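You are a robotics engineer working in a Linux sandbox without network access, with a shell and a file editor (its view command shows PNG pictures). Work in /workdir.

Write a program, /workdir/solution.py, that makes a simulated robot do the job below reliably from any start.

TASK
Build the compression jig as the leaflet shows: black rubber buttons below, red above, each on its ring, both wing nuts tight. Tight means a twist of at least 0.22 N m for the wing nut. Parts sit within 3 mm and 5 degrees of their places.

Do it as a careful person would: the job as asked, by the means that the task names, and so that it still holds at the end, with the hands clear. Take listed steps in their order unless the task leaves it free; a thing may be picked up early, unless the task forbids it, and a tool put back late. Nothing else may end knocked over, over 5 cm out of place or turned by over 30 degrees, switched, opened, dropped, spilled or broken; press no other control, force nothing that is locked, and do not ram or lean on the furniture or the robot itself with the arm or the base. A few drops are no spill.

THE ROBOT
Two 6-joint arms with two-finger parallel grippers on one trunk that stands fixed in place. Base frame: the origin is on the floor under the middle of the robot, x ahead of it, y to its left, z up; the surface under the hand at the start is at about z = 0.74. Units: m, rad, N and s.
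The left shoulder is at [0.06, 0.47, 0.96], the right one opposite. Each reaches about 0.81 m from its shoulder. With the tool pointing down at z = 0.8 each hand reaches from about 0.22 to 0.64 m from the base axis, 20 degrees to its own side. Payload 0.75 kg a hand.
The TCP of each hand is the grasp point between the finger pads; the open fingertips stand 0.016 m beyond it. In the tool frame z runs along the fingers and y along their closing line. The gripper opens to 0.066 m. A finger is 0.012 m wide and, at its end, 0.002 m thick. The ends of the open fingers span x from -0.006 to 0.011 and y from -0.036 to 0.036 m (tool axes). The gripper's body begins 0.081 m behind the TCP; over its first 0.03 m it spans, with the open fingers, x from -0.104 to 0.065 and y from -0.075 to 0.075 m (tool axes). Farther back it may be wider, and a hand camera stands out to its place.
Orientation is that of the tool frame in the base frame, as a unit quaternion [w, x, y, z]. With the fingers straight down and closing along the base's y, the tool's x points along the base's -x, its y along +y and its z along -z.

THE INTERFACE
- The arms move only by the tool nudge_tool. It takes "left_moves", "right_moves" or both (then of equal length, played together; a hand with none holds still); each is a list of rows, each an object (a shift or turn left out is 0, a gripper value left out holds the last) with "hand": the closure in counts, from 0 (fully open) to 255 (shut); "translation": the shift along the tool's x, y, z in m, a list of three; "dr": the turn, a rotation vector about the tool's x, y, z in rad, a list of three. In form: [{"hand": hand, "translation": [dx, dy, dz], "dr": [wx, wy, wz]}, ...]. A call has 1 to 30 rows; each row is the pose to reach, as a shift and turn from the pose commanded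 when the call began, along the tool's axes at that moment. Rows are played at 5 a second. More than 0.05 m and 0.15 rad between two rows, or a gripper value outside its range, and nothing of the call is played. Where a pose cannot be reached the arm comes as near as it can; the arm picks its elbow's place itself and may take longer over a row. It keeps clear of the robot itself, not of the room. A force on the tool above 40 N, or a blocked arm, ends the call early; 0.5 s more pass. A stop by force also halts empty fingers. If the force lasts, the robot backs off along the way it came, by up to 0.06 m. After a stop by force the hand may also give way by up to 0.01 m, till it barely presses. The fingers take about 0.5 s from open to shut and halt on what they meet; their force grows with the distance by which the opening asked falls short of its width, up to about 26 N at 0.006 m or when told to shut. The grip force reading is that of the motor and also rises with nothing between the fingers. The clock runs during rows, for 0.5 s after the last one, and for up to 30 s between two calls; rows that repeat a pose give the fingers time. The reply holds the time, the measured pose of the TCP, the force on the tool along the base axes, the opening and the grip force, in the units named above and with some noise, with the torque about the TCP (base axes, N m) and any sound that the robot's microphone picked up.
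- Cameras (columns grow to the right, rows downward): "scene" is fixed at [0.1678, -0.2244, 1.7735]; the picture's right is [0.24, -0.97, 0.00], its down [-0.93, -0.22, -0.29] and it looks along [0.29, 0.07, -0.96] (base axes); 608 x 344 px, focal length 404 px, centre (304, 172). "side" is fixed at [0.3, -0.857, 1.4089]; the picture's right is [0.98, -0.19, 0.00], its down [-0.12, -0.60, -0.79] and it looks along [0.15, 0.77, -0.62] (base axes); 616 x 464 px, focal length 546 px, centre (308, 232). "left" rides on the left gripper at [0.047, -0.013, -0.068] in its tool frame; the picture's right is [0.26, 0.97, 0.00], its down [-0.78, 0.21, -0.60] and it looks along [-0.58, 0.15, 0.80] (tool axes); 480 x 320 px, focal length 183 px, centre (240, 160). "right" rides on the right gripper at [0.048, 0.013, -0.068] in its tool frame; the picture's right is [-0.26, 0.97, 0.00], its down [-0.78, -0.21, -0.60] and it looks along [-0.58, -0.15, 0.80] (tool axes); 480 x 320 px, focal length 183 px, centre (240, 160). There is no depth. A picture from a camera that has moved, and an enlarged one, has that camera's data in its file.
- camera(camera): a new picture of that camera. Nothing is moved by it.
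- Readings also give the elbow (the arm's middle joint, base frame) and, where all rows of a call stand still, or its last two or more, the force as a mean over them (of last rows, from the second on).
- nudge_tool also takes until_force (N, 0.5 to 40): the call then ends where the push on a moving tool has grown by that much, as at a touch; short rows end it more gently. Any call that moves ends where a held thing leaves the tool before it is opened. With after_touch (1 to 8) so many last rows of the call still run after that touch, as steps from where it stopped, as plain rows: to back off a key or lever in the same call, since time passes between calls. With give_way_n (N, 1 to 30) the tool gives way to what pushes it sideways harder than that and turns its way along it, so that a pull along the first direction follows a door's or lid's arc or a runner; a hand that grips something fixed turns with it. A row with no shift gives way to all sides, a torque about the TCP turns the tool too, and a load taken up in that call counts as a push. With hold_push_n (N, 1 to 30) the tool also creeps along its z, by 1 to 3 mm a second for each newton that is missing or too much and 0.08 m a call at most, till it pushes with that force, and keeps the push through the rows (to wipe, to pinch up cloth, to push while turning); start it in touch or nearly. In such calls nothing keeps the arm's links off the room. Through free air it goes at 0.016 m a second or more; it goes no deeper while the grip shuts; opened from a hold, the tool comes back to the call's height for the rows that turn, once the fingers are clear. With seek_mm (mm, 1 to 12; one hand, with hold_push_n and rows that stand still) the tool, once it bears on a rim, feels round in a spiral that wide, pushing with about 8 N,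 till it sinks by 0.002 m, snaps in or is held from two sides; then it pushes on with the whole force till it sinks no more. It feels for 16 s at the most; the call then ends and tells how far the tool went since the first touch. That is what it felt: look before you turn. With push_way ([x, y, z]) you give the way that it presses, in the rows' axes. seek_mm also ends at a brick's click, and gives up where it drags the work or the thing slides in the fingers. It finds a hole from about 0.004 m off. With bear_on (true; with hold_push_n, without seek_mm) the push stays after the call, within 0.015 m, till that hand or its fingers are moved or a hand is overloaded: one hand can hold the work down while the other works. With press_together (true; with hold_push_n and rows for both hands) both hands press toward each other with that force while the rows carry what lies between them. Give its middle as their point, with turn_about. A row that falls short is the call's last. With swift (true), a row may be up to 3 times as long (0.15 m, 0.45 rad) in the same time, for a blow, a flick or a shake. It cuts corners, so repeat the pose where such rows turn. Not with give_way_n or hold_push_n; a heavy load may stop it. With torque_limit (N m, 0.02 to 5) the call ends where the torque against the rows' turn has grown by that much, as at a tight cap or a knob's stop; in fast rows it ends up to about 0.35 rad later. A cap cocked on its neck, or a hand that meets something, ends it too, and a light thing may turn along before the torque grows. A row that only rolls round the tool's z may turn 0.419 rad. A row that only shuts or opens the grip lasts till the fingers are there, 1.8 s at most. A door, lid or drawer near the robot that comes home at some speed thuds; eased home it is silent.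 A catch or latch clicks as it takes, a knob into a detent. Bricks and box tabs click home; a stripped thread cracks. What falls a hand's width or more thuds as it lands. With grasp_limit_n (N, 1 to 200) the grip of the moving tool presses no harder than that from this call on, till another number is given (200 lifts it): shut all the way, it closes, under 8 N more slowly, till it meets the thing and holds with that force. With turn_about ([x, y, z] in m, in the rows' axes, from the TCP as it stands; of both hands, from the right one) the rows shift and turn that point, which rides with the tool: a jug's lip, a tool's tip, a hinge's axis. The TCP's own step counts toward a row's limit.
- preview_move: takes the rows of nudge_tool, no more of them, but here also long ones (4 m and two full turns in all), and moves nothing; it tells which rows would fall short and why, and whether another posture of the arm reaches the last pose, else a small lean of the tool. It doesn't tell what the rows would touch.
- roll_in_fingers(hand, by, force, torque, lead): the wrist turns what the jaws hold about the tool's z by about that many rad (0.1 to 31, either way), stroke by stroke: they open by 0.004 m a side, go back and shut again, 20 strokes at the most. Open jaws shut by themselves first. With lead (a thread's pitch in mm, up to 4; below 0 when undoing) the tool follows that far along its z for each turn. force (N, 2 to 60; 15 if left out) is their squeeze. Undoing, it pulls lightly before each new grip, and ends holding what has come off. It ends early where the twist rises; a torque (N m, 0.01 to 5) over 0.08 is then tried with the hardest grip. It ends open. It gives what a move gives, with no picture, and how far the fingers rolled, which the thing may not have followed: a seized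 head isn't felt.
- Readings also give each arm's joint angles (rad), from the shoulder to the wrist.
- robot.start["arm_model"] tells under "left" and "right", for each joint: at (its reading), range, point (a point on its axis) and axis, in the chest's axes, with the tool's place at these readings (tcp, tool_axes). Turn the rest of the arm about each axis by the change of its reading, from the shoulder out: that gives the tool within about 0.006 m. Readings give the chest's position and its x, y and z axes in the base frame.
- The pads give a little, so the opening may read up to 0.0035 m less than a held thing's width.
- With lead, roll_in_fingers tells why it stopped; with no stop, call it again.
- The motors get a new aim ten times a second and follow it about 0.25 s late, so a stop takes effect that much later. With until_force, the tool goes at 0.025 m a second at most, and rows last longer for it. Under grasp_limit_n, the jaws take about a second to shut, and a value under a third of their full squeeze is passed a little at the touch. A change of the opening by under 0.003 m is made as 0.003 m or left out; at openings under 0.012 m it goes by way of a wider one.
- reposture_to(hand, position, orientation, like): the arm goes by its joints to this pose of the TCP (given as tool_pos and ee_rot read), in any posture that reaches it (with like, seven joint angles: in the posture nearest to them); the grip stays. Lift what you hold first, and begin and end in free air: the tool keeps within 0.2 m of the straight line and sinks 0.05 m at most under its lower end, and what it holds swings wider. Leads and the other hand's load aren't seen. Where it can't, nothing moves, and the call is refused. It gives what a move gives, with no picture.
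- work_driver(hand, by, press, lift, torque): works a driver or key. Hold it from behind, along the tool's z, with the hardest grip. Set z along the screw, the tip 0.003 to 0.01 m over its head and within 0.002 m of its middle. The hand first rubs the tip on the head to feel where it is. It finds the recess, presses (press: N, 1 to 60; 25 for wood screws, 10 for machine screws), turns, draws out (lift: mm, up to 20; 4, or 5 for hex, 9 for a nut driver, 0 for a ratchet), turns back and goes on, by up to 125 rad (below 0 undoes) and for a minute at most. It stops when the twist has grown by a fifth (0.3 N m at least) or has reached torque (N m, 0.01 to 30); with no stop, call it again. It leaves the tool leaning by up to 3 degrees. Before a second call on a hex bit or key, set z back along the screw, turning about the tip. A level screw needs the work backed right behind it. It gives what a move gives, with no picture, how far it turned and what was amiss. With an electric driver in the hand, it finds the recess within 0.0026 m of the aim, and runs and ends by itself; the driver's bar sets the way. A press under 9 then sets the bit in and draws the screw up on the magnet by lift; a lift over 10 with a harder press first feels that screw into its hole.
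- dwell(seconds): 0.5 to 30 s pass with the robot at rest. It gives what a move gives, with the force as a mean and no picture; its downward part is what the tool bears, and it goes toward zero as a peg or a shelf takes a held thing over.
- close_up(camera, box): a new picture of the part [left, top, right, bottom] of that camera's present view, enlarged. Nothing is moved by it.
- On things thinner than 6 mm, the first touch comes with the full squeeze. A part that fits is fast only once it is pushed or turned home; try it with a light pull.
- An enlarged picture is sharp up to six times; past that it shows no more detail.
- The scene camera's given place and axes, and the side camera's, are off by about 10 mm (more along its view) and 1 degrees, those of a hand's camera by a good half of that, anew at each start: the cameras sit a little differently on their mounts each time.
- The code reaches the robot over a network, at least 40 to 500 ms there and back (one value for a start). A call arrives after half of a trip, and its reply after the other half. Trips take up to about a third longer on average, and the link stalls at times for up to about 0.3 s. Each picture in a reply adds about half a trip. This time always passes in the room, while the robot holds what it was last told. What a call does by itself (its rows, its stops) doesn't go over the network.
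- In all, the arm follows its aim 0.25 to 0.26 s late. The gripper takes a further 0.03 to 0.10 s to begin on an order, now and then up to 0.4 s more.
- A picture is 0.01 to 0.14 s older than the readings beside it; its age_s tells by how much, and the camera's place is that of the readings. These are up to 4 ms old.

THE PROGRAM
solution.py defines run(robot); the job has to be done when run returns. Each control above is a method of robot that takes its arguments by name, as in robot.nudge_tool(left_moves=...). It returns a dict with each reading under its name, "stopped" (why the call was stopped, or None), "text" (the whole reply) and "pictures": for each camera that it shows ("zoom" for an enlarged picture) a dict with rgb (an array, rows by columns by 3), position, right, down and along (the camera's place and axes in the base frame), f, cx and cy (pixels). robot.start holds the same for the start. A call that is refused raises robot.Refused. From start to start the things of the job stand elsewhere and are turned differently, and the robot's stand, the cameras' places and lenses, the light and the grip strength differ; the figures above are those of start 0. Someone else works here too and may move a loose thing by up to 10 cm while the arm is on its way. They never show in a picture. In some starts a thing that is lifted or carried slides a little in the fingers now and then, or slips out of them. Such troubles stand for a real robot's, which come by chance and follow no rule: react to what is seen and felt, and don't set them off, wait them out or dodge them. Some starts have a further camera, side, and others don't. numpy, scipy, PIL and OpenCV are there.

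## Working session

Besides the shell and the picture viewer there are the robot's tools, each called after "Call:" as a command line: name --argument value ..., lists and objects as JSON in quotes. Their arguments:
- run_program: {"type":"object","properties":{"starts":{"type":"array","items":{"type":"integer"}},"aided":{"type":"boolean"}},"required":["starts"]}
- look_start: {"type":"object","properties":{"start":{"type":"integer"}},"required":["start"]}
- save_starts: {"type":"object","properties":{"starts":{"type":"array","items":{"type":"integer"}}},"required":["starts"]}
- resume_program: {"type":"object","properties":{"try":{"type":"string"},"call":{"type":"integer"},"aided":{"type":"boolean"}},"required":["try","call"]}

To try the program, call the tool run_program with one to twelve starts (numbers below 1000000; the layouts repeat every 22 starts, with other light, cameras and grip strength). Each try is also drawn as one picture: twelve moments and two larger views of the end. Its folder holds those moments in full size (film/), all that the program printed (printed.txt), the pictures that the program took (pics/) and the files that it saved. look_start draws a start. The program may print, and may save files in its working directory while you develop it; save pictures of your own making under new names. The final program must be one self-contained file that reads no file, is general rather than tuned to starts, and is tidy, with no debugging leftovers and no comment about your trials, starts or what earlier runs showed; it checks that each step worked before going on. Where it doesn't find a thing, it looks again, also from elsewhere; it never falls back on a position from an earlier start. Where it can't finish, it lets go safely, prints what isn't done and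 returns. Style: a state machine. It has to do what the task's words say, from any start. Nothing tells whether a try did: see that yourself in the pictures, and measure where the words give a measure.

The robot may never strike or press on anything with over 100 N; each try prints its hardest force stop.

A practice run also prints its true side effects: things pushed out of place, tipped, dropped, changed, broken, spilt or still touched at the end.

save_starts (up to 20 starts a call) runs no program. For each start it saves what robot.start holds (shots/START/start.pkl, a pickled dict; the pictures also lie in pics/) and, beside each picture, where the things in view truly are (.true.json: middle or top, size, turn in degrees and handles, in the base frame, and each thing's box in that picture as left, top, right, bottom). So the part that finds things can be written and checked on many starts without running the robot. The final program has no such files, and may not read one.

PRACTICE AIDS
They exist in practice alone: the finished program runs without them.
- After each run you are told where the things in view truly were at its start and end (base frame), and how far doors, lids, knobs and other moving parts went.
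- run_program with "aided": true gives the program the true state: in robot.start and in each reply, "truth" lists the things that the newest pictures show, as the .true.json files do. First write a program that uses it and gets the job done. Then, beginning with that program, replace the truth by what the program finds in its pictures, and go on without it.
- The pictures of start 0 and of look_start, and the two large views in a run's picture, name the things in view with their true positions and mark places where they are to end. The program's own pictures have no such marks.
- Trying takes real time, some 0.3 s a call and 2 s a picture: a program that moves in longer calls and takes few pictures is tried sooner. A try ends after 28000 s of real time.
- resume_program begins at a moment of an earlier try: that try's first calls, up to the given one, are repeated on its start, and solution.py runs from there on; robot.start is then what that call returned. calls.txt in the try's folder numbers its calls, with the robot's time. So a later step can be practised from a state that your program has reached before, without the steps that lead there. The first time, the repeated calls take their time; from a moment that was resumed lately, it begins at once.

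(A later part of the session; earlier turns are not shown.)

Call:
run_program --starts '[0,2,3,8,9,11,12,18]' --aided true

```text
start 0: the program ran to its end; ended at 62 s after 44 calls; force stops 0; side effects: none; picture: runs/016_start0/film.png
truly, at the start (base frame, m): compression jig base middle [0.527, -0.017, 0.79], turned 8.0 degrees; brass spacer middle [0.393, 0.028, 0.757], turned -55.0 degrees; brass spacer middle [0.378, 0.099, 0.757], turned 107.0 degrees; black rubber button middle [0.375, -0.142, 0.758], turned 116.0 degrees; black rubber button middle [0.471, -0.302, 0.758], turned 59.0 degrees; black rubber button middle [0.655, -0.447, 0.754], turned 48.0 degrees; pressure plate middle [0.515, 0.14, 0.766], turned -90.0 degrees; brass spacer middle [0.378, 0.174, 0.757], turned -151.0 degrees; brass spacer middle [0.448, 0.183, 0.757], turned -54.0 degrees; red rubber button middle [0.396, -0.089, 0.758], turned 52.0 degrees; red rubber button middle [0.548, -0.435, 0.758], turned -60.0 degrees; red rubber button middle [0.498, -0.456, 0.754], turned -180.0 degrees; pressure plate middle [0.6, 0.14, 0.766], turned -90.0 degrees; thick washer middle [0.58, -0.25, 0.762], turned -90.0 degrees; thick washer middle [0.58, -0.31, 0.762], turned -90.0 degrees; wing nut middle [0.633, -0.271, 0.76], turned -115.0 degrees
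truly, at the end (base frame, m): compression jig base middle [0.527, -0.017, 0.79], turned 8.0 degrees; brass spacer middle [0.393, 0.028, 0.757], turned -55.0 degrees; brass spacer middle [0.378, 0.099, 0.757], turned 107.0 degrees; black rubber button middle [0.375, -0.142, 0.758], turned 116.0 degrees; black rubber button middle [0.471, -0.302, 0.758], turned 59.0 degrees; black rubber button middle [0.655, -0.447, 0.754], turned 48.0 degrees; pressure plate middle [0.515, 0.14, 0.766], turned -90.0 degrees; brass spacer middle [0.378, 0.174, 0.757], turned -151.0 degrees; brass spacer middle [0.448, 0.183, 0.757], turned -54.0 degrees; red rubber button middle [0.396, -0.089, 0.758], turned 52.0 degrees; red rubber button middle [0.548, -0.435, 0.758], turned -60.0 degrees; red rubber button middle [0.498, -0.456, 0.754], turned -180.0 degrees; pressure plate middle [0.6, 0.14, 0.766], turned -90.0 degrees; thick washer middle [0.58, -0.25, 0.762], turned -90.0 degrees; thick washer middle [0.58, -0.31, 0.762], turned -90.0 degrees; wing nut middle [0.633, -0.271, 0.76], turned -115.0 degrees

start 2: the program ran to its end; ended at 48 s after 38 calls; force stops 0; side effects: none; picture: runs/016_start2/film.png
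truly, at the start (base frame, m): compression jig base middle [0.536, -0.12, 0.79], turned 87.0 degrees; brass spacer middle [0.666, -0.115, 0.745], turned -5.0 degrees; brass spacer middle [0.373, 0.206, 0.757], turned 5.0 degrees; black rubber button middle [0.423, -0.064, 0.758], turned -176.0 degrees; black rubber button middle [0.665, -0.419, 0.753], turned 6.0 degrees; black rubber button middle [0.617, -0.449, 0.753], turned -88.0 degrees; pressure plate middle [0.515, 0.14, 0.766], turned -90.0 degrees; brass spacer middle [0.413, 0.226, 0.757], turned 21.0 degrees; brass spacer middle [0.391, 0.114, 0.757], turned -131.0 degrees; red rubber button middle [0.398, -0.196, 0.758], turned 115.0 degrees; red rubber button middle [0.415, 0.024, 0.758], turned 77.0 degrees; red rubber button middle [0.36, -0.096, 0.758], turned -107.0 degrees; pressure plate middle [0.6, 0.14, 0.766], turned -90.0 degrees; thick washer middle [0.58, -0.25, 0.762], turned -90.0 degrees; thick washer middle [0.58, -0.31, 0.762], turned -90.0 degrees; wing nut middle [0.608, -0.355, 0.76], turned -76.0 degrees
truly, at the end (base frame, m): compression jig base middle [0.536, -0.12, 0.79], turned 87.0 degrees; brass spacer middle [0.666, -0.115, 0.745], turned -5.0 degrees; brass spacer middle [0.373, 0.206, 0.757], turned 5.0 degrees; black rubber button middle [0.423, -0.064, 0.758], turned -176.0 degrees; black rubber button middle [0.714, -0.338, 0.746], turned 54.0 degrees; black rubber button middle [0.617, -0.449, 0.753], turned -88.0 degrees; pressure plate middle [0.515, 0.14, 0.766], turned -90.0 degrees; brass spacer middle [0.413, 0.226, 0.757], turned 21.0 degrees; brass spacer middle [0.391, 0.114, 0.757], turned -131.0 degrees; red rubber button middle [0.398, -0.196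, 0.758], turned 115.0 degrees; red rubber button middle [0.415, 0.024, 0.758], turned 77.0 degrees; red rubber button middle [0.36, -0.096, 0.758], turned -107.0 degrees; pressure plate middle [0.6, 0.14, 0.766], turned -90.0 degrees; thick washer middle [0.58, -0.25, 0.762], turned -90.0 degrees; thick washer middle [0.58, -0.31, 0.762], turned -90.0 degrees; wing nut middle [0.608, -0.355, 0.76], turned -76.0 degrees

start 3: the program ran to its end; ended at 54 s after 42 calls; force stops 0; side effects: none; picture: runs/016_start3/film.png
truly, at the start (base frame, m): compression jig base middle [0.499, 0.078, 0.79], turned 4.0 degrees; brass spacer middle [0.677, 0.29, 0.745], turned -150.0 degrees; brass spacer middle [0.448, 0.293, 0.757], turned -133.0 degrees; black rubber button middle [0.4, -0.025, 0.758], turned -113.0 degrees; black rubber button middle [0.366, -0.335, 0.758], turned 83.0 degrees; black rubber button middle [0.375, -0.207, 0.758], turned 44.0 degrees; pressure plate middle [0.515, 0.24, 0.766], turned -90.0 degrees; brass spacer middle [0.395, 0.212, 0.757], turned -15.0 degrees; brass spacer middle [0.39, 0.275, 0.757], turned -132.0 degrees; red rubber button middle [0.507, -0.15, 0.758], turned -90.0 degrees; red rubber button middle [0.524, -0.042, 0.758], turned 136.0 degrees; red rubber button middle [0.64, -0.312, 0.758], turned 81.0 degrees; pressure plate middle [0.6, 0.24, 0.766], turned -90.0 degrees; thick washer middle [0.58, -0.15, 0.762], turned -90.0 degrees; thick washer middle [0.58, -0.21, 0.762], turned -90.0 degrees; wing nut middle [0.523, -0.209, 0.76], turned 119.0 degrees
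truly, at the end (base frame, m): compression jig base middle [0.499, 0.078, 0.79], turned 4.0 degrees; brass spacer middle [0.677, 0.29, 0.745], turned -150.0 degrees; brass spacer middle [0.448, 0.293, 0.757], turned -133.0 degrees; black rubber button middle [0.4, -0.025, 0.758], turned -113.0 degrees; black rubber button middle [0.366, -0.335, 0.758], turned 83.0 degrees; black rubber button middle [0.375, -0.207, 0.758], turned 44.0 degrees; pressure plate middle [0.515, 0.24, 0.766], turned -90.0 degrees; brass spacer middle [0.395, 0.212, 0.757], turned -15.0 degrees; brass spacer middle [0.39, 0.275, 0.757], turned -132.0 degrees; red rubber button middle [0.507, -0.15, 0.758], turned -90.0 degrees; red rubber button middle [0.524, -0.042, 0.758], turned 136.0 degrees; red rubber button middle [0.64, -0.312, 0.758], turned 81.0 degrees; pressure plate middle [0.6, 0.24, 0.766], turned -90.0 degrees; thick washer middle [0.58, -0.15, 0.762], turned -90.0 degrees; thick washer middle [0.58, -0.21, 0.762], turned -90.0 degrees; wing nut middle [0.523, -0.209, 0.76], turned 119.0 degrees

start 8: the program crashed; ended at 15 s after 20 calls; force stops 0; side effects: none; picture: runs/016_start8/film.png
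truly, at the start (base frame, m): compression jig base middle [0.36, -0.242, 0.79], turned 100.0 degrees; brass spacer middle [0.357, 0.076, 0.757], turned 52.0 degrees; brass spacer middle [0.388, 0.243, 0.757], turned -10.0 degrees; black rubber button middle [0.446, -0.221, 0.758], turned -139.0 degrees; black rubber button middle [0.662, -0.159, 0.754], turned 13.0 degrees; black rubber button middle [0.445, -0.448, 0.754], turned 172.0 degrees; pressure plate middle [0.515, 0.14, 0.766], turned -90.0 degrees; brass spacer middle [0.444, 0.239, 0.757], turned 42.0 degrees; brass spacer middle [0.353, 0.151, 0.757], turned 8.0 degrees; red rubber button middle [0.394, -0.085, 0.758], turned -34.0 degrees; red rubber button middle [0.409, -0.376, 0.758], turned 36.0 degrees; red rubber button middle [0.539, -0.087, 0.758], turned 93.0 degrees; pressure plate middle [0.6, 0.14, 0.766], turned -90.0 degrees; thick washer middle [0.58, -0.25, 0.762], turned -90.0 degrees; thick washer middle [0.58, -0.31, 0.762], turned -90.0 degrees; wing nut middle [0.568, -0.147, 0.76], turned 127.0 degrees
truly, at the end (base frame, m): compression jig base middle [0.36, -0.242, 0.79], turned 100.0 degrees; brass spacer middle [0.357, 0.076, 0.757], turned 52.0 degrees; brass spacer middle [0.388, 0.243, 0.757], turned -10.0 degrees; black rubber button middle [0.446, -0.221, 0.758], turned -139.0 degrees; black rubber button middle [0.662, -0.159, 0.754], turned 13.0 degrees; black rubber button middle [0.445, -0.448, 0.754], turned 172.0 degrees; pressure plate middle [0.515, 0.14, 0.766], turned -90.0 degrees; brass spacer middle [0.444, 0.239, 0.757], turned 42.0 degrees; brass spacer middle [0.353, 0.151, 0.757], turned 8.0 degrees; red rubber button middle [0.394, -0.085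, 0.758], turned -34.0 degrees; red rubber button middle [0.409, -0.376, 0.758], turned 36.0 degrees; red rubber button middle [0.539, -0.087, 0.758], turned 93.0 degrees; pressure plate middle [0.6, 0.14, 0.766], turned -90.0 degrees; thick washer middle [0.58, -0.25, 0.762], turned -90.0 degrees; thick washer middle [0.58, -0.31, 0.762], turned -90.0 degrees; wing nut middle [0.568, -0.147, 0.76], turned 127.0 degrees
Traceback (most recent call last):
  File "solution.py", line 703, in run
    a.follow([up(a.tool), a.chain.inverse(aimed([.24, .57 * s, .98], 29 * s))])
              ^^
UnboundLocalError: cannot access local variable 'up' where it is not associated with a value

start 9: the program ran to its end; ended at 59 s after 46 calls; force stops 0; side effects: none; picture: runs/016_start9/film.png
truly, at the start (base frame, m): compression jig base middle [0.555, -0.154, 0.79], turned 178.0 degrees; brass spacer middle [0.663, 0.153, 0.751], turned -92.0 degrees; brass spacer middle [0.409, 0.118, 0.757], turned -7.0 degrees; black rubber button middle [0.493, -0.244, 0.758], turned -21.0 degrees; black rubber button middle [0.608, -0.052, 0.758], turned -124.0 degrees; black rubber button middle [0.613, -0.433, 0.758], turned 175.0 degrees; pressure plate middle [0.515, 0.14, 0.766], turned -90.0 degrees; brass spacer middle [0.365, 0.218, 0.757], turned 112.0 degrees; brass spacer middle [0.437, 0.25, 0.757], turned -90.0 degrees; red rubber button middle [0.381, -0.116, 0.758], turned -119.0 degrees; red rubber button middle [0.516, -0.319, 0.758], turned 26.0 degrees; red rubber button middle [0.635, -0.337, 0.758], turned -56.0 degrees; pressure plate middle [0.6, 0.14, 0.766], turned -90.0 degrees; thick washer middle [0.58, -0.25, 0.762], turned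 -90.0 degrees; thick washer middle [0.58, -0.31, 0.762], turned -90.0 degrees; wing nut middle [0.359, -0.196, 0.76], turned 19.0 degrees
truly, at the end (base frame, m): compression jig base middle [0.555, -0.154, 0.79], turned 178.0 degrees; brass spacer middle [0.663, 0.153, 0.751], turned -92.0 degrees; brass spacer middle [0.409, 0.118, 0.757], turned -7.0 degrees; black rubber button middle [0.493, -0.244, 0.758], turned -21.0 degrees; black rubber button middle [0.608, -0.052, 0.758], turned -124.0 degrees; black rubber button middle [0.613, -0.433, 0.758], turned 175.0 degrees; pressure plate middle [0.515, 0.14, 0.766], turned -90.0 degrees; brass spacer middle [0.365, 0.218, 0.757], turned 112.0 degrees; brass spacer middle [0.437, 0.25, 0.757], turned -90.0 degrees; red rubber button middle [0.381, -0.116, 0.758], turned -119.0 degrees; red rubber button middle [0.516, -0.319, 0.758], turned 26.0 degrees; red rubber button middle [0.635, -0.337, 0.758], turned -56.0 degrees; pressure plate middle [0.6, 0.14, 0.766], turned -90.0 degrees; thick washer middle [0.58, -0.25, 0.762], turned -90.0 degrees; thick washer middle [0.58, -0.31, 0.762], turned -90.0 degrees; wing nut middle [0.359, -0.196, 0.76], turned 19.0 degrees

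start 11: the program ran to its end; ended at 43 s after 34 calls; force stops 0; side effects: none; picture: runs/016_start11/film.png
truly, at the start (base frame, m): compression jig base middle [0.499, -0.081, 0.79], turned 147.0 degrees; brass spacer middle [0.591, 0.043, 0.757], turned -115.0 degrees; brass spacer middle [0.397, 0.188, 0.757], turned 93.0 degrees; black rubber button middle [0.348, -0.119, 0.758], turned 63.0 degrees; black rubber button middle [0.598, -0.212, 0.758], turned 97.0 degrees; black rubber button middle [0.352, -0.358, 0.758], turned 57.0 degrees; pressure plate middle [0.465, 0.19, 0.766], turned -90.0 degrees; brass spacer middle [0.332, 0.158, 0.757], turned -19.0 degrees; brass spacer middle [0.345, 0.203, 0.757], turned 60.0 degrees; red rubber button middle [0.372, -0.056, 0.758], turned -91.0 degrees; red rubber button middle [0.309, 0.004, 0.758], turned -4.0 degrees; red rubber button middle [0.344, -0.216, 0.758], turned 66.0 degrees; pressure plate middle [0.55, 0.19, 0.766], turned -90.0 degrees; thick washer middle [0.53, -0.2, 0.762], turned -90.0 degrees; thick washer middle [0.53, -0.26, 0.762], turned -90.0 degrees; wing nut middle [0.613, -0.341, 0.75], turned -146.0 degrees
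truly, at the end (base frame, m): compression jig base middle [0.499, -0.081, 0.79], turned 147.0 degrees; brass spacer middle [0.591, 0.043, 0.757], turned -115.0 degrees; brass spacer middle [0.397, 0.188, 0.757], turned 93.0 degrees; black rubber button middle [0.348, -0.119, 0.758], turned 63.0 degrees; black rubber button middle [0.598, -0.212, 0.758], turned 97.0 degrees; black rubber button middle [0.352, -0.358, 0.758], turned 57.0 degrees; pressure plate middle [0.465, 0.19, 0.766], turned -90.0 degrees; brass spacer middle [0.332, 0.158, 0.757], turned -19.0 degrees; brass spacer middle [0.345, 0.203, 0.757], turned 60.0 degrees; red rubber button middle [0.372, -0.056, 0.758], turned -91.0 degrees; red rubber button middle [0.309, 0.004, 0.758], turned -4.0 degrees; red rubber button middle [0.344, -0.216, 0.758], turned 66.0 degrees; pressure plate middle [0.55, 0.19, 0.766], turned -90.0 degrees; thick washer middle [0.53, -0.2, 0.762], turned -90.0 degrees; thick washer middle [0.53, -0.26, 0.762], turned -90.0 degrees; wing nut middle [0.613, -0.341, 0.75], turned -146.0 degrees

start 12: the program crashed; ended at 19 s after 20 calls; force stops 0; side effects: none; picture: runs/016_start12/film.png
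truly, at the start (base frame, m): compression jig base middle [0.633, -0.074, 0.79], turned 83.0 degrees; brass spacer middle [0.361, 0.097, 0.757], turned 112.0 degrees; brass spacer middle [0.45, 0.231, 0.757], turned 113.0 degrees; black rubber button middle [0.387, -0.066, 0.758], turned -87.0 degrees; black rubber button middle [0.352, -0.269, 0.758], turned -137.0 degrees; black rubber button middle [0.597, -0.377, 0.758], turned 146.0 degrees; pressure plate middle [0.515, 0.19, 0.766], turned -90.0 degrees; brass spacer middle [0.386, 0.21, 0.757], turned -175.0 degrees; brass spacer middle [0.388, 0.142, 0.757], turned 80.0 degrees; red rubber button middle [0.45, -0.024, 0.758], turned -173.0 degrees; red rubber button middle [0.402, -0.405, 0.755], turned -4.0 degrees; red rubber button middle [0.522, -0.172, 0.758], turned 28.0 degrees; pressure plate middle [0.6, 0.19, 0.766], turned -90.0 degrees; thick washer middle [0.58, -0.2, 0.762], turned -90.0 degrees; thick washer middle [0.58, -0.26, 0.762], turned -90.0 degrees; wing nut middle [0.358, -0.129, 0.76], turned 64.0 degrees
truly, at the end (base frame, m): compression jig base middle [0.633, -0.074, 0.79], turned 83.0 degrees; brass spacer middle [0.361, 0.097, 0.757], turned 112.0 degrees; brass spacer middle [0.45, 0.231, 0.757], turned 113.0 degrees; black rubber button middle [0.387, -0.066, 0.758], turned -87.0 degrees; black rubber button middle [0.352, -0.269, 0.758], turned -137.0 degrees; black rubber button middle [0.597, -0.377, 0.758], turned 146.0 degrees; pressure plate middle [0.515, 0.19, 0.766], turned -90.0 degrees; brass spacer middle [0.386, 0.21, 0.757], turned -175.0 degrees; brass spacer middle [0.388, 0.142, 0.757], turned 80.0 degrees; red rubber button middle [0.45, -0.024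, 0.758], turned -173.0 degrees; red rubber button middle [0.402, -0.405, 0.755], turned -4.0 degrees; red rubber button middle [0.522, -0.172, 0.758], turned 28.0 degrees; pressure plate middle [0.6, 0.19, 0.766], turned -90.0 degrees; thick washer middle [0.58, -0.2, 0.762], turned -90.0 degrees; thick washer middle [0.58, -0.26, 0.762], turned -90.0 degrees; wing nut middle [0.358, -0.129, 0.76], turned 64.0 degrees
Traceback (most recent call last):
  File "solution.py", line 703, in run
    a.follow([up(a.tool), a.chain.inverse(aimed([.24, .57 * s, .98], 29 * s))])
              ^^
UnboundLocalError: cannot access local variable 'up' where it is not associated with a value

start 18: the program ran to its end; ended at 53 s after 42 calls; force stops 0; side effects: none; picture: runs/016_start18/film.png
truly, at the start (base frame, m): compression jig base middle [0.354, -0.116, 0.79], turned -106.0 degrees; brass spacer middle [0.545, 0.318, 0.751], turned 59.0 degrees; brass spacer middle [0.462, 0.295, 0.757], turned 168.0 degrees; black rubber button middle [0.48, -0.029, 0.758], turned 93.0 degrees; black rubber button middle [0.465, -0.263, 0.758], turned 99.0 degrees; black rubber button middle [0.663, -0.219, 0.753], turned -9.0 degrees; pressure plate middle [0.515, 0.19, 0.766], turned -90.0 degrees; brass spacer middle [0.411, 0.179, 0.757], turned -133.0 degrees; brass spacer middle [0.361, 0.197, 0.757], turned -39.0 degrees; red rubber button middle [0.509, -0.168, 0.758], turned -116.0 degrees; red rubber button middle [0.608, -0.374, 0.758], turned 66.0 degrees; red rubber button middle [0.53, -0.29, 0.758], turned 0.0 degrees; pressure plate middle [0.6, 0.19, 0.766], turned -90.0 degrees; thick washer middle [0.58, -0.2, 0.762], turned -90.0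 degrees; thick washer middle [0.58, -0.26, 0.762], turned -90.0 degrees; wing nut middle [0.533, -0.369, 0.76], turned 155.0 degrees
truly, at the end (base frame, m): compression jig base middle [0.354, -0.116, 0.79], turned -106.0 degrees; brass spacer middle [0.545, 0.318, 0.751], turned 59.0 degrees; brass spacer middle [0.462, 0.295, 0.757], turned 168.0 degrees; black rubber button middle [0.48, -0.029, 0.758], turned 93.0 degrees; black rubber button middle [0.465, -0.263, 0.758], turned 99.0 degrees; black rubber button middle [0.663, -0.219, 0.753], turned -9.0 degrees; pressure plate middle [0.515, 0.19, 0.766], turned -90.0 degrees; brass spacer middle [0.411, 0.179, 0.757], turned -133.0 degrees; brass spacer middle [0.361, 0.197, 0.757], turned -39.0 degrees; red rubber button middle [0.509, -0.168, 0.758], turned -116.0 degrees; red rubber button middle [0.608, -0.374, 0.758], turned 66.0 degrees; red rubber button middle [0.53, -0.29, 0.758], turned 0.0 degrees; pressure plate middle [0.6, 0.19, 0.766], turned -90.0 degrees; thick washer middle [0.58, -0.2, 0.762], turned -90.0 degrees; thick washer middle [0.58, -0.26, 0.762], turned -90.0 degrees; wing nut middle [0.533, -0.369, 0.76], turned 155.0 degrees
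```

```bash
cd /workdir; ls -la --time-style=full-iso runs/*/data.pkl | awk '{print $7,$9}'
```

```text
18:20:33.342031637 runs/016_start0/data.pkl
18:20:19.046031114 runs/016_start11/data.pkl
18:19:55.450030252 runs/016_start18/data.pkl
18:20:23.466031276 runs/016_start2/data.pkl
18:19:57.666030333 runs/016_start3/data.pkl
18:20:01.978030490 runs/016_start9/data.pkl
```

```bash
cd /workdir; ls; ls src dev; cat build.sh; wc -l src/*
```

```text
build.sh
dev
mont.py
pics
runs
shots
solution.py
src
start0
tool_starts.py
tool_truth.py
dev:
a1.py
a2.py
a3.py
a4.py
a5.py
a6.py
a7.py
b1.py
b2.py
b3.py
e1.py
e2.py
fit0.py
kin.py
lib.py
log5.pkl
plot.py
x1.py
x2.py
x3.py
x4.py
x5.py
x_common.py
x_nut.py

src:
10_geometry.py
20_arm.py
30_view.py
40_parts.py
#!/bin/bash
# build.sh [extra dev files...] -> solution.py
cd /workdir; cat src/*.py "$@" > solution.py; python -c "import ast;ast.parse(open('solution.py').read())"; wc -l solution.py
  104 src/10_geometry.py
  267 src/20_arm.py
  261 src/30_view.py
   23 src/40_parts.py
  655 total
```

```bash
cd /workdir; cat src/10_geometry.py src/20_arm.py
```

```text
"""Builds the compression jig with two arms; see Builder for the state machine."""
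import cv2
import numpy as np
from scipy.optimize import least_squares
from scipy.spatial import ConvexHull
from scipy.spatial.transform import Rotation

PI = np.pi
MM = 0.001
DEG = PI / 180
UP = np.array([0.0, 0.0, 1.0])
inv = np.linalg.inv
norm = np.linalg.norm


class Setback(Exception):
    """A step did not work out; the state machine recovers and looks again."""


# ---------------------------------------------------------------- geometry

def spin(axis, angle):
    """Rotations about the x, y or z axis (0, 1, 2); angle may be an array."""
    angle = np.asarray(angle, float)
    i, j = (axis + 1) % 3, (axis + 2) % 3
    R = np.zeros(angle.shape + (3, 3))
    R[..., axis, axis] = 1
    R[..., i, i] = R[..., j, j] = np.cos(angle)
    R[..., j, i] = np.sin(angle)
    R[..., i, j] = -np.sin(angle)
    return R


def rot_exp(vector):
    return Rotation.from_rotvec(vector).as_matrix()


def rot_log(R):
    return Rotation.from_matrix(R).as_rotvec()


def pose(place=(0, 0, 0), R=np.eye(3)):
    """Homogeneous poses; place and R may be stacks."""
    place, R = np.asarray(place, float), np.asarray(R, float)
    T = np.zeros(np.broadcast_shapes(place.shape[:-1], R.shape[:-2]) + (4, 4))
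    T[..., :3, :3] = R
    T[..., :3, 3] = place
    T[..., 3, 3] = 1
    return T


def carry(T, points):
    """The points of a frame T, seen from the frame that T is given in."""
    return np.asarray(points, float) @ np.swapaxes(T[..., :3, :3], -1, -2) + (
        T[:3, 3] if T.ndim == 2 else T[..., None, :3, 3])


def shifted(T, shift):
    moved = T.copy()
    moved[..., :3, 3] += shift
    return moved


def twisted(T, step):
    """T shifted by step[:3] and turned by step[3:] about its own origin."""
    return pose(T[:3, 3] + step[:3], rot_exp(step[3:]) @ T[:3, :3])


def difference(A, B):
    """The step that twisted() needs to make A out of B."""
    return np.r_[A[:3, 3] - B[:3, 3], rot_log(A[:3, :3] @ B[:3, :3].T)]


def unit(v):
    return v / (norm(v, axis=-1, keepdims=True) + 1e-12)


def wrap(angle, period=2 * PI):
    return (angle + period / 2) % period - period / 2


def yaw_of(T):
    return np.arctan2(T[..., 1, 0], T[..., 0, 0])


def lean_of(T):
    """The angle between the z axis of T and the vertical, either way up."""
    return np.arccos(np.minimum(abs(T[..., 2, 2]), 1))


def levelled(T):
    """T turned the shortest way to where its z axis is vertical."""
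    axis = T[:3, 2] * np.sign(T[2, 2] + 1e-9)
    return twisted(T, np.r_[0, 0, 0, unit(np.cross(axis, UP)) * lean_of(T)])


def proper(R):
    U, _, V = np.linalg.svd(R)
    return U @ V


def jacobian(function, x, step=1e-6):
    value = function(x)
    return value, np.array([(function(x + e * step) - value) / step for e in np.eye(len(x))]).T


# ---------------------------------------------------------------- the arms

UPPER_ARM, ELBOW_BEND, FOREARM, HAND_LENGTH = 0.30585, 0.19596, 0.300, 0.19975
FLANGE = spin(1, PI / 2)
DOWN = np.diag([-1.0, 1.0, -1.0])
JOINT_LOW = np.array([-2.9, -1.7, 0.12, -2.9, 0.20, -2.95])
JOINT_HIGH = np.array([2.9, 1.19, 2.9, 2.9, 2.10, 2.95])
FULL_OPENING = 0.066
FINGERTIP = np.array([3.4, 0, 15.05]) * MM
NOMINAL_MOUNT = {
    "left": pose([47.6 * MM, -12.6 * MM, -68.5 * MM],
                 proper([[.2563, -.7759, -.5765], [.9666, .2059, .1526], [0, -.5963, .8027]])),
    "right": pose([47.4 * MM, 12.7 * MM, -67.4 * MM],
                  proper([[-.2563, -.7757, -.5767], [.9666, -.2056, -.1530], [0, -.5967, .8025]]))}


class Chain:
    """Kinematics of one arm; joint vectors and poses may be stacks."""

    def __init__(self, side):
        self.sign = 1 if side == "right" else -1
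        self.shoulder = np.array([0.06, -0.47 * self.sign, 0.96])

    def links(self, q):
        """Elbow, wrist centre and tool pose."""
        q, s = np.asarray(q, float), self.sign
        heading = spin(2, s * q[..., 0])
        elbow = self.shoulder + UPPER_ARM * (heading @ spin(1, q[..., 1] + ELBOW_BEND))[..., 2]
        forearm = heading @ spin(1, q[..., 1] + q[..., 2] - PI / 2)
        wrist = elbow + FOREARM * forearm[..., 0]
        R = forearm @ spin(0, s * q[..., 3]) @ spin(1, q[..., 4]) @ spin(0, s * q[..., 5]) @ FLANGE
        return elbow, wrist, pose(wrist + HAND_LENGTH * R[..., 2], R)

    def forward(self, q):
        return self.links(q)[2]

    def inverse(self, T):
        """Joints for a tool pose, elbow up; a pose out of reach gives a straight elbow."""
        s = self.sign
        w = T[..., :3, 3] - HAND_LENGTH * T[..., :3, 2] - self.shoulder
        d = norm(w, axis=-1)
        heading = np.arctan2(w[..., 1], w[..., 0])
        rise = np.arcsin(w[..., 2] / d)
        upper = np.arccos(np.clip((UPPER_ARM ** 2 + d * d - FOREARM ** 2) / (2 * UPPER_ARM * d), -1, 1))
        lower = np.arccos(np.clip((FOREARM ** 2 + d * d - UPPER_ARM ** 2) / (2 * FOREARM * d), -1, 1))
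        lift, pitch = PI / 2 - rise - upper - ELBOW_BEND, lower - rise
        M = np.swapaxes(spin(2, heading) @ spin(1, pitch), -1, -2) @ T[..., :3, :3] @ FLANGE.T
        return np.stack([s * heading, lift, pitch + PI / 2 - lift,
                         s * np.arctan2(M[..., 1, 0], -M[..., 2, 0]),
                         np.arccos(np.clip(M[..., 0, 0], -1, 1)),
                         s * np.arctan2(M[..., 0, 1], M[..., 0, 2])], -1)

    def weight_torques(self, q):
        """Roughly the torque (N m) that gravity puts on each joint."""
        elbow, wrist, tool = self.links(q + np.vstack([np.zeros(6), 1e-5 * np.eye(6)]))
        hand = tool[:, 2] @ [-0.01, 0, -0.12, 1]
        energy = 9.81 * (0.85 * elbow[:, 2] + 0.44 * wrist[:, 2] + 0.72 * hand)
        return (energy[0] - energy[1:]) / 1e-5


class Slack:
    """Learns how far each soft joint rests from its aim: offset, sag under load and friction."""

    def __init__(self):
        self.state = np.array([[0, 0, 5], [0, 2.9, 14], [0, 3.3, 7], [0, 20, 2], [0, 20, 2], [0, 0, 2]]) * 1e-3
        spread = np.array([[2, 0, 3], [3, 1, 5], [3, 1, 3], [3, 20, 2], [3, 20, 2], [3, 0, 2]]) * 1e-3
        self.covariance = np.array([np.diag(s ** 2) for s in spread])

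    @staticmethod
    def terms(torques, way):
        return np.c_[np.ones(6), torques, -way]

    def lag(self, torques, way):
        return (self.state * self.terms(torques, way)).sum(1)

    def learn(self, torques, way, lag, joints, drift):
        for j, h in zip(np.flatnonzero(joints), self.terms(torques, way)[joints]):
            P = self.covariance[j] + np.diag([drift ** 2, 1e-9, 1e-8])
            gain = P @ h / (h @ P @ h + 0.002 ** 2)
            self.state[j] += gain * np.clip(lag[j] - h @ self.state[j], -0.012, 0.012)
            self.covariance[j] = P - np.outer(gain, h @ P)


class Arm:
    """One arm. Its public poses and joints are true ones: readings plus calibrated offsets."""

    def __init__(self, robot, side):
        self.robot, self.side, self.chain, self.slack = robot, side, Chain(side), Slack()
        self.offsets = np.zeros(6)
        self.mount = NOMINAL_MOUNT[side].copy()
        self.opening = FULL_OPENING
        self.wide = robot.camera(camera=side)["pictures"][side]
        self.take(robot.start)
        self.aim = self.read.copy()
        self.aim_known = False

    # readings

    def take(self, reply):
        """Fuses the coarse joint readings with the finer reading of the tool's place."""
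        self.reply = reply
        w, x, y, z = self.reading("ee_rot")
        tool = pose(self.reading("tool_pos"), Rotation.from_quat([x, y, z, w]).as_matrix())
        joints = self.reading("joint angles")[[0, 1, 3, 4, 5, 6]]
        weights = np.array([5, 5, 5, 1, 1, 1])
        miss, J = jacobian(lambda q: difference(self.chain.forward(q), tool) * weights, joints)
        self.read = joints - np.linalg.solve(J.T @ J + np.eye(6), J.T @ miss)

    def reading(self, name):
        return np.array(self.reply[f"{self.side}_{name}"], float)

    @property
    def q(self):
        return self.read + self.offsets

    @property
    def tool(self):
        return self.chain.forward(self.q)

    @property
    def width(self):
        return float(self.reading("grip_width"))

    def reaches(self, q, margin=0.0):
        read = q - self.offsets
        stretched = q[..., 2] < ELBOW_BEND + 0.16 + margin
        return ((read > JOINT_LOW) & (read < JOINT_HIGH)).all(-1) & ~stretched

    # motion

    def play(self, aims, opening=None, **options):
        """Sends joint aims as rows; returns why the robot stopped early, if it did."""
        if opening is not None:
            self.opening = float(np.clip(opening, 0, FULL_OPENING))
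        counts = int(round(255 * (1 - self.opening / FULL_OPENING)))
        for first in range(0, len(aims), 30):
            batch = np.array(aims[first:first + 30])
            steps = inv(self.chain.forward(self.aim)) @ self.chain.forward(batch)
            rows = [{"translation": S[:3, 3].tolist(), "dr": rot_log(S[:3, :3]).tolist(), "hand": counts}
                    for S in steps]
            self.take(self.robot.nudge_tool(**{f"{self.side}_moves": rows}, **options))
            self.aim = batch[-1]
            if self.reply["stopped"]:
                self.aim = self.read - self.slack.lag(self.chain.weight_torques(self.read), np.zeros(6))
                self.aim_known = False
                return self.reply["stopped"]
        return None

    def spaced(self, waypoints, pace, turn):
        """Joint rows from here through the waypoints, eased at both ends."""
        knots = np.vstack([self.q, waypoints])
        dense = np.vstack([np.linspace(a, b, 8, endpoint=False) for a, b in zip(knots, knots[1:])] + [knots[-1]])
        tools = self.chain.forward(dense)
        shifts = norm(np.diff(tools[:, :3, 3], axis=0), axis=1)
        turns = norm(rot_log(np.swapaxes(tools[:-1, :3, :3], 1, 2) @ tools[1:, :3, :3]), axis=1)
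        length = np.r_[0, np.cumsum(np.maximum(shifts / pace, turns / turn) + 1e-9)]
        count = int(length[-1] + 0.6) + 1
        steps = np.ones(count)
        steps[-1] = 0.4
        marks = np.cumsum(steps) / steps.sum() * length[-1]
        return np.array([np.interp(marks, length, dense[:, j]) for j in range(6)]).T

    def follow(self, waypoints, pace=0.03, turn=0.11, opening=None, free=True, relax=True, **options):
        """Moves through joint waypoints, leading each joint by its sag and friction."""
        start = self.read
        path = self.spaced(waypoints, pace, turn) - self.offsets
        way, aims = np.zeros(6), []
        for before, after in zip(np.vstack([start, path]), path):
            way = np.where(abs(after - before) > 1e-4, np.sign(after - before), way)
            torques = self.chain.weight_torques(after)
            if not aims:
                aims.append(before - self.slack.lag(self.chain.weight_torques(before), 0.7 * way))
            aims.append(after - self.slack.lag(torques, way))
        push = aims[-1]
        aims.append(push)
        if relax:
            aims.append(path[-1] - self.slack.lag(torques, np.zeros(6)))
        known = self.aim_known
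        if turn > 0.12:
            options["swift"] = True
        stopped = self.play(self.bridged(aims, turn + 0.03), opening, **options)
        if free and not stopped:
            last = path[-1] - np.vstack([start, path])[max(len(path) - 3, 0)]
            moved = (last * way > 0.002) & ((self.read - start) * way > 0.001) | (last * way > 0.01)
            if known:
                drift = 0.0004 + 0.002 * min(norm(self.read - start), 1)
                self.slack.learn(torques, way, self.read - push, moved, drift)
            else:
                self.aim = self.aim + (self.read - path[-1]) * moved
        return stopped

    def bridged(self, aims, turn):
        """The aims, with rows added wherever a step would be too long for the robot."""
        rows, before = [], self.aim
        for aim in aims:
            step = difference(self.chain.forward(aim), self.chain.forward(before))
            count = int(max(norm(step[:3]) / 0.046, norm(step[3:]) / turn)) + 1
            rows += list(np.linspace(before, aim, count + 1)[1:])
            before = aim
        return rows

    def line(self, goal, start=None):
        """Joint waypoints for a straight move of the tool."""
        start = self.tool if start is None else start
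        step = difference(goal, start)
        count = int(max(norm(step[:3]) / 0.02, norm(step[3:]) / 0.2)) + 1
        return self.chain.inverse(np.array([twisted(start, step * k / count) for k in range(1, count + 1)]))

    def move(self, goal, **options):
        path = self.line(goal)
        if not self.reaches(path, margin=-0.1).all():
            raise Setback(f"the {self.side} arm cannot reach its goal")
        return self.follow(path, **options)

    def repose(self, q):
        """Goes to the joints q by the robot's own move, after which the aim is known exactly."""
        read = q - self.offsets
        aim = read - self.slack.lag(self.chain.weight_torques(read), np.zeros(6))
        T = self.chain.forward(aim)
        x, y, z, w = Rotation.from_matrix(T[:3, :3]).as_quat().tolist()
        self.take(self.robot.reposture_to(hand=self.side, position=T[:3, 3].tolist(), orientation=[w, x, y, z],
                                          like=np.insert(aim, 2, 0).tolist()))
        self.aim, self.aim_known = aim, not self.reply["stopped"]

    def miss(self, goal, point, q=None):
        """How far a point of the tool is from where the goal puts it, and the turn that is left."""
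        tool = self.chain.forward(self.q if q is None else q)
        return difference(tool @ pose(point), goal @ pose(point))

    def nudge(self, goal, point, joints, **options):
        """A small move with few joints: the sticky ones stay, at the price of a little lean."""
        weights = np.array([1, 1, 0.3, 0.004, 0.004, 0.07])
        q, chosen = self.q.copy(), np.eye(6)[joints]
        for _ in range(2):
            miss, J = jacobian(lambda x: self.miss(goal, point, q + x @ chosen) * weights, np.zeros(len(joints)))
            q -= np.linalg.solve(J.T @ J + 1e-7 * np.eye(len(joints)), J.T @ miss) @ chosen
        return self.follow([q], **options)

    def settle(self, goal, point=FINGERTIP, within=0.5 * MM, height=1.5 * MM):
        """Brings a point of the tool to where the goal puts it; the wrist does the last bit."""
        for _ in range(6):
            miss = self.miss(goal, point)
            if norm(miss[:2]) > 3 * MM or norm(miss[3:5]) > 1.2 * DEG:
                self.move(goal)
            elif abs(miss[2]) > height:
                self.nudge(goal, point, [1, 3, 4, 5])
            elif norm(miss[:2]) > within or abs(miss[5]) > within / 0.1:
                self.nudge(shifted(goal, UP * miss[2]), point, [3, 4, 5])
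            else:
                break

    def grip(self, opening, rows=3, **options):
        self.play([self.aim] * rows, opening, **options)
        return self.width

    # pictures

    def look(self, point=None, radius=None):
        """A picture from the hand camera, enlarged round a ball if one is given."""
        if point is None:
            picture = self.robot.camera(camera=self.side)["pictures"][self.side]
        else:
            box = zoom_box(self.wide, carry(inv(self.tool @ self.mount), point), radius)
            picture = self.robot.close_up(camera=self.side, box=box)["pictures"]["zoom"]
        return View(picture, self.tool @ self.mount, [(finger_shapes(self.width)[1], self.tool)])
```

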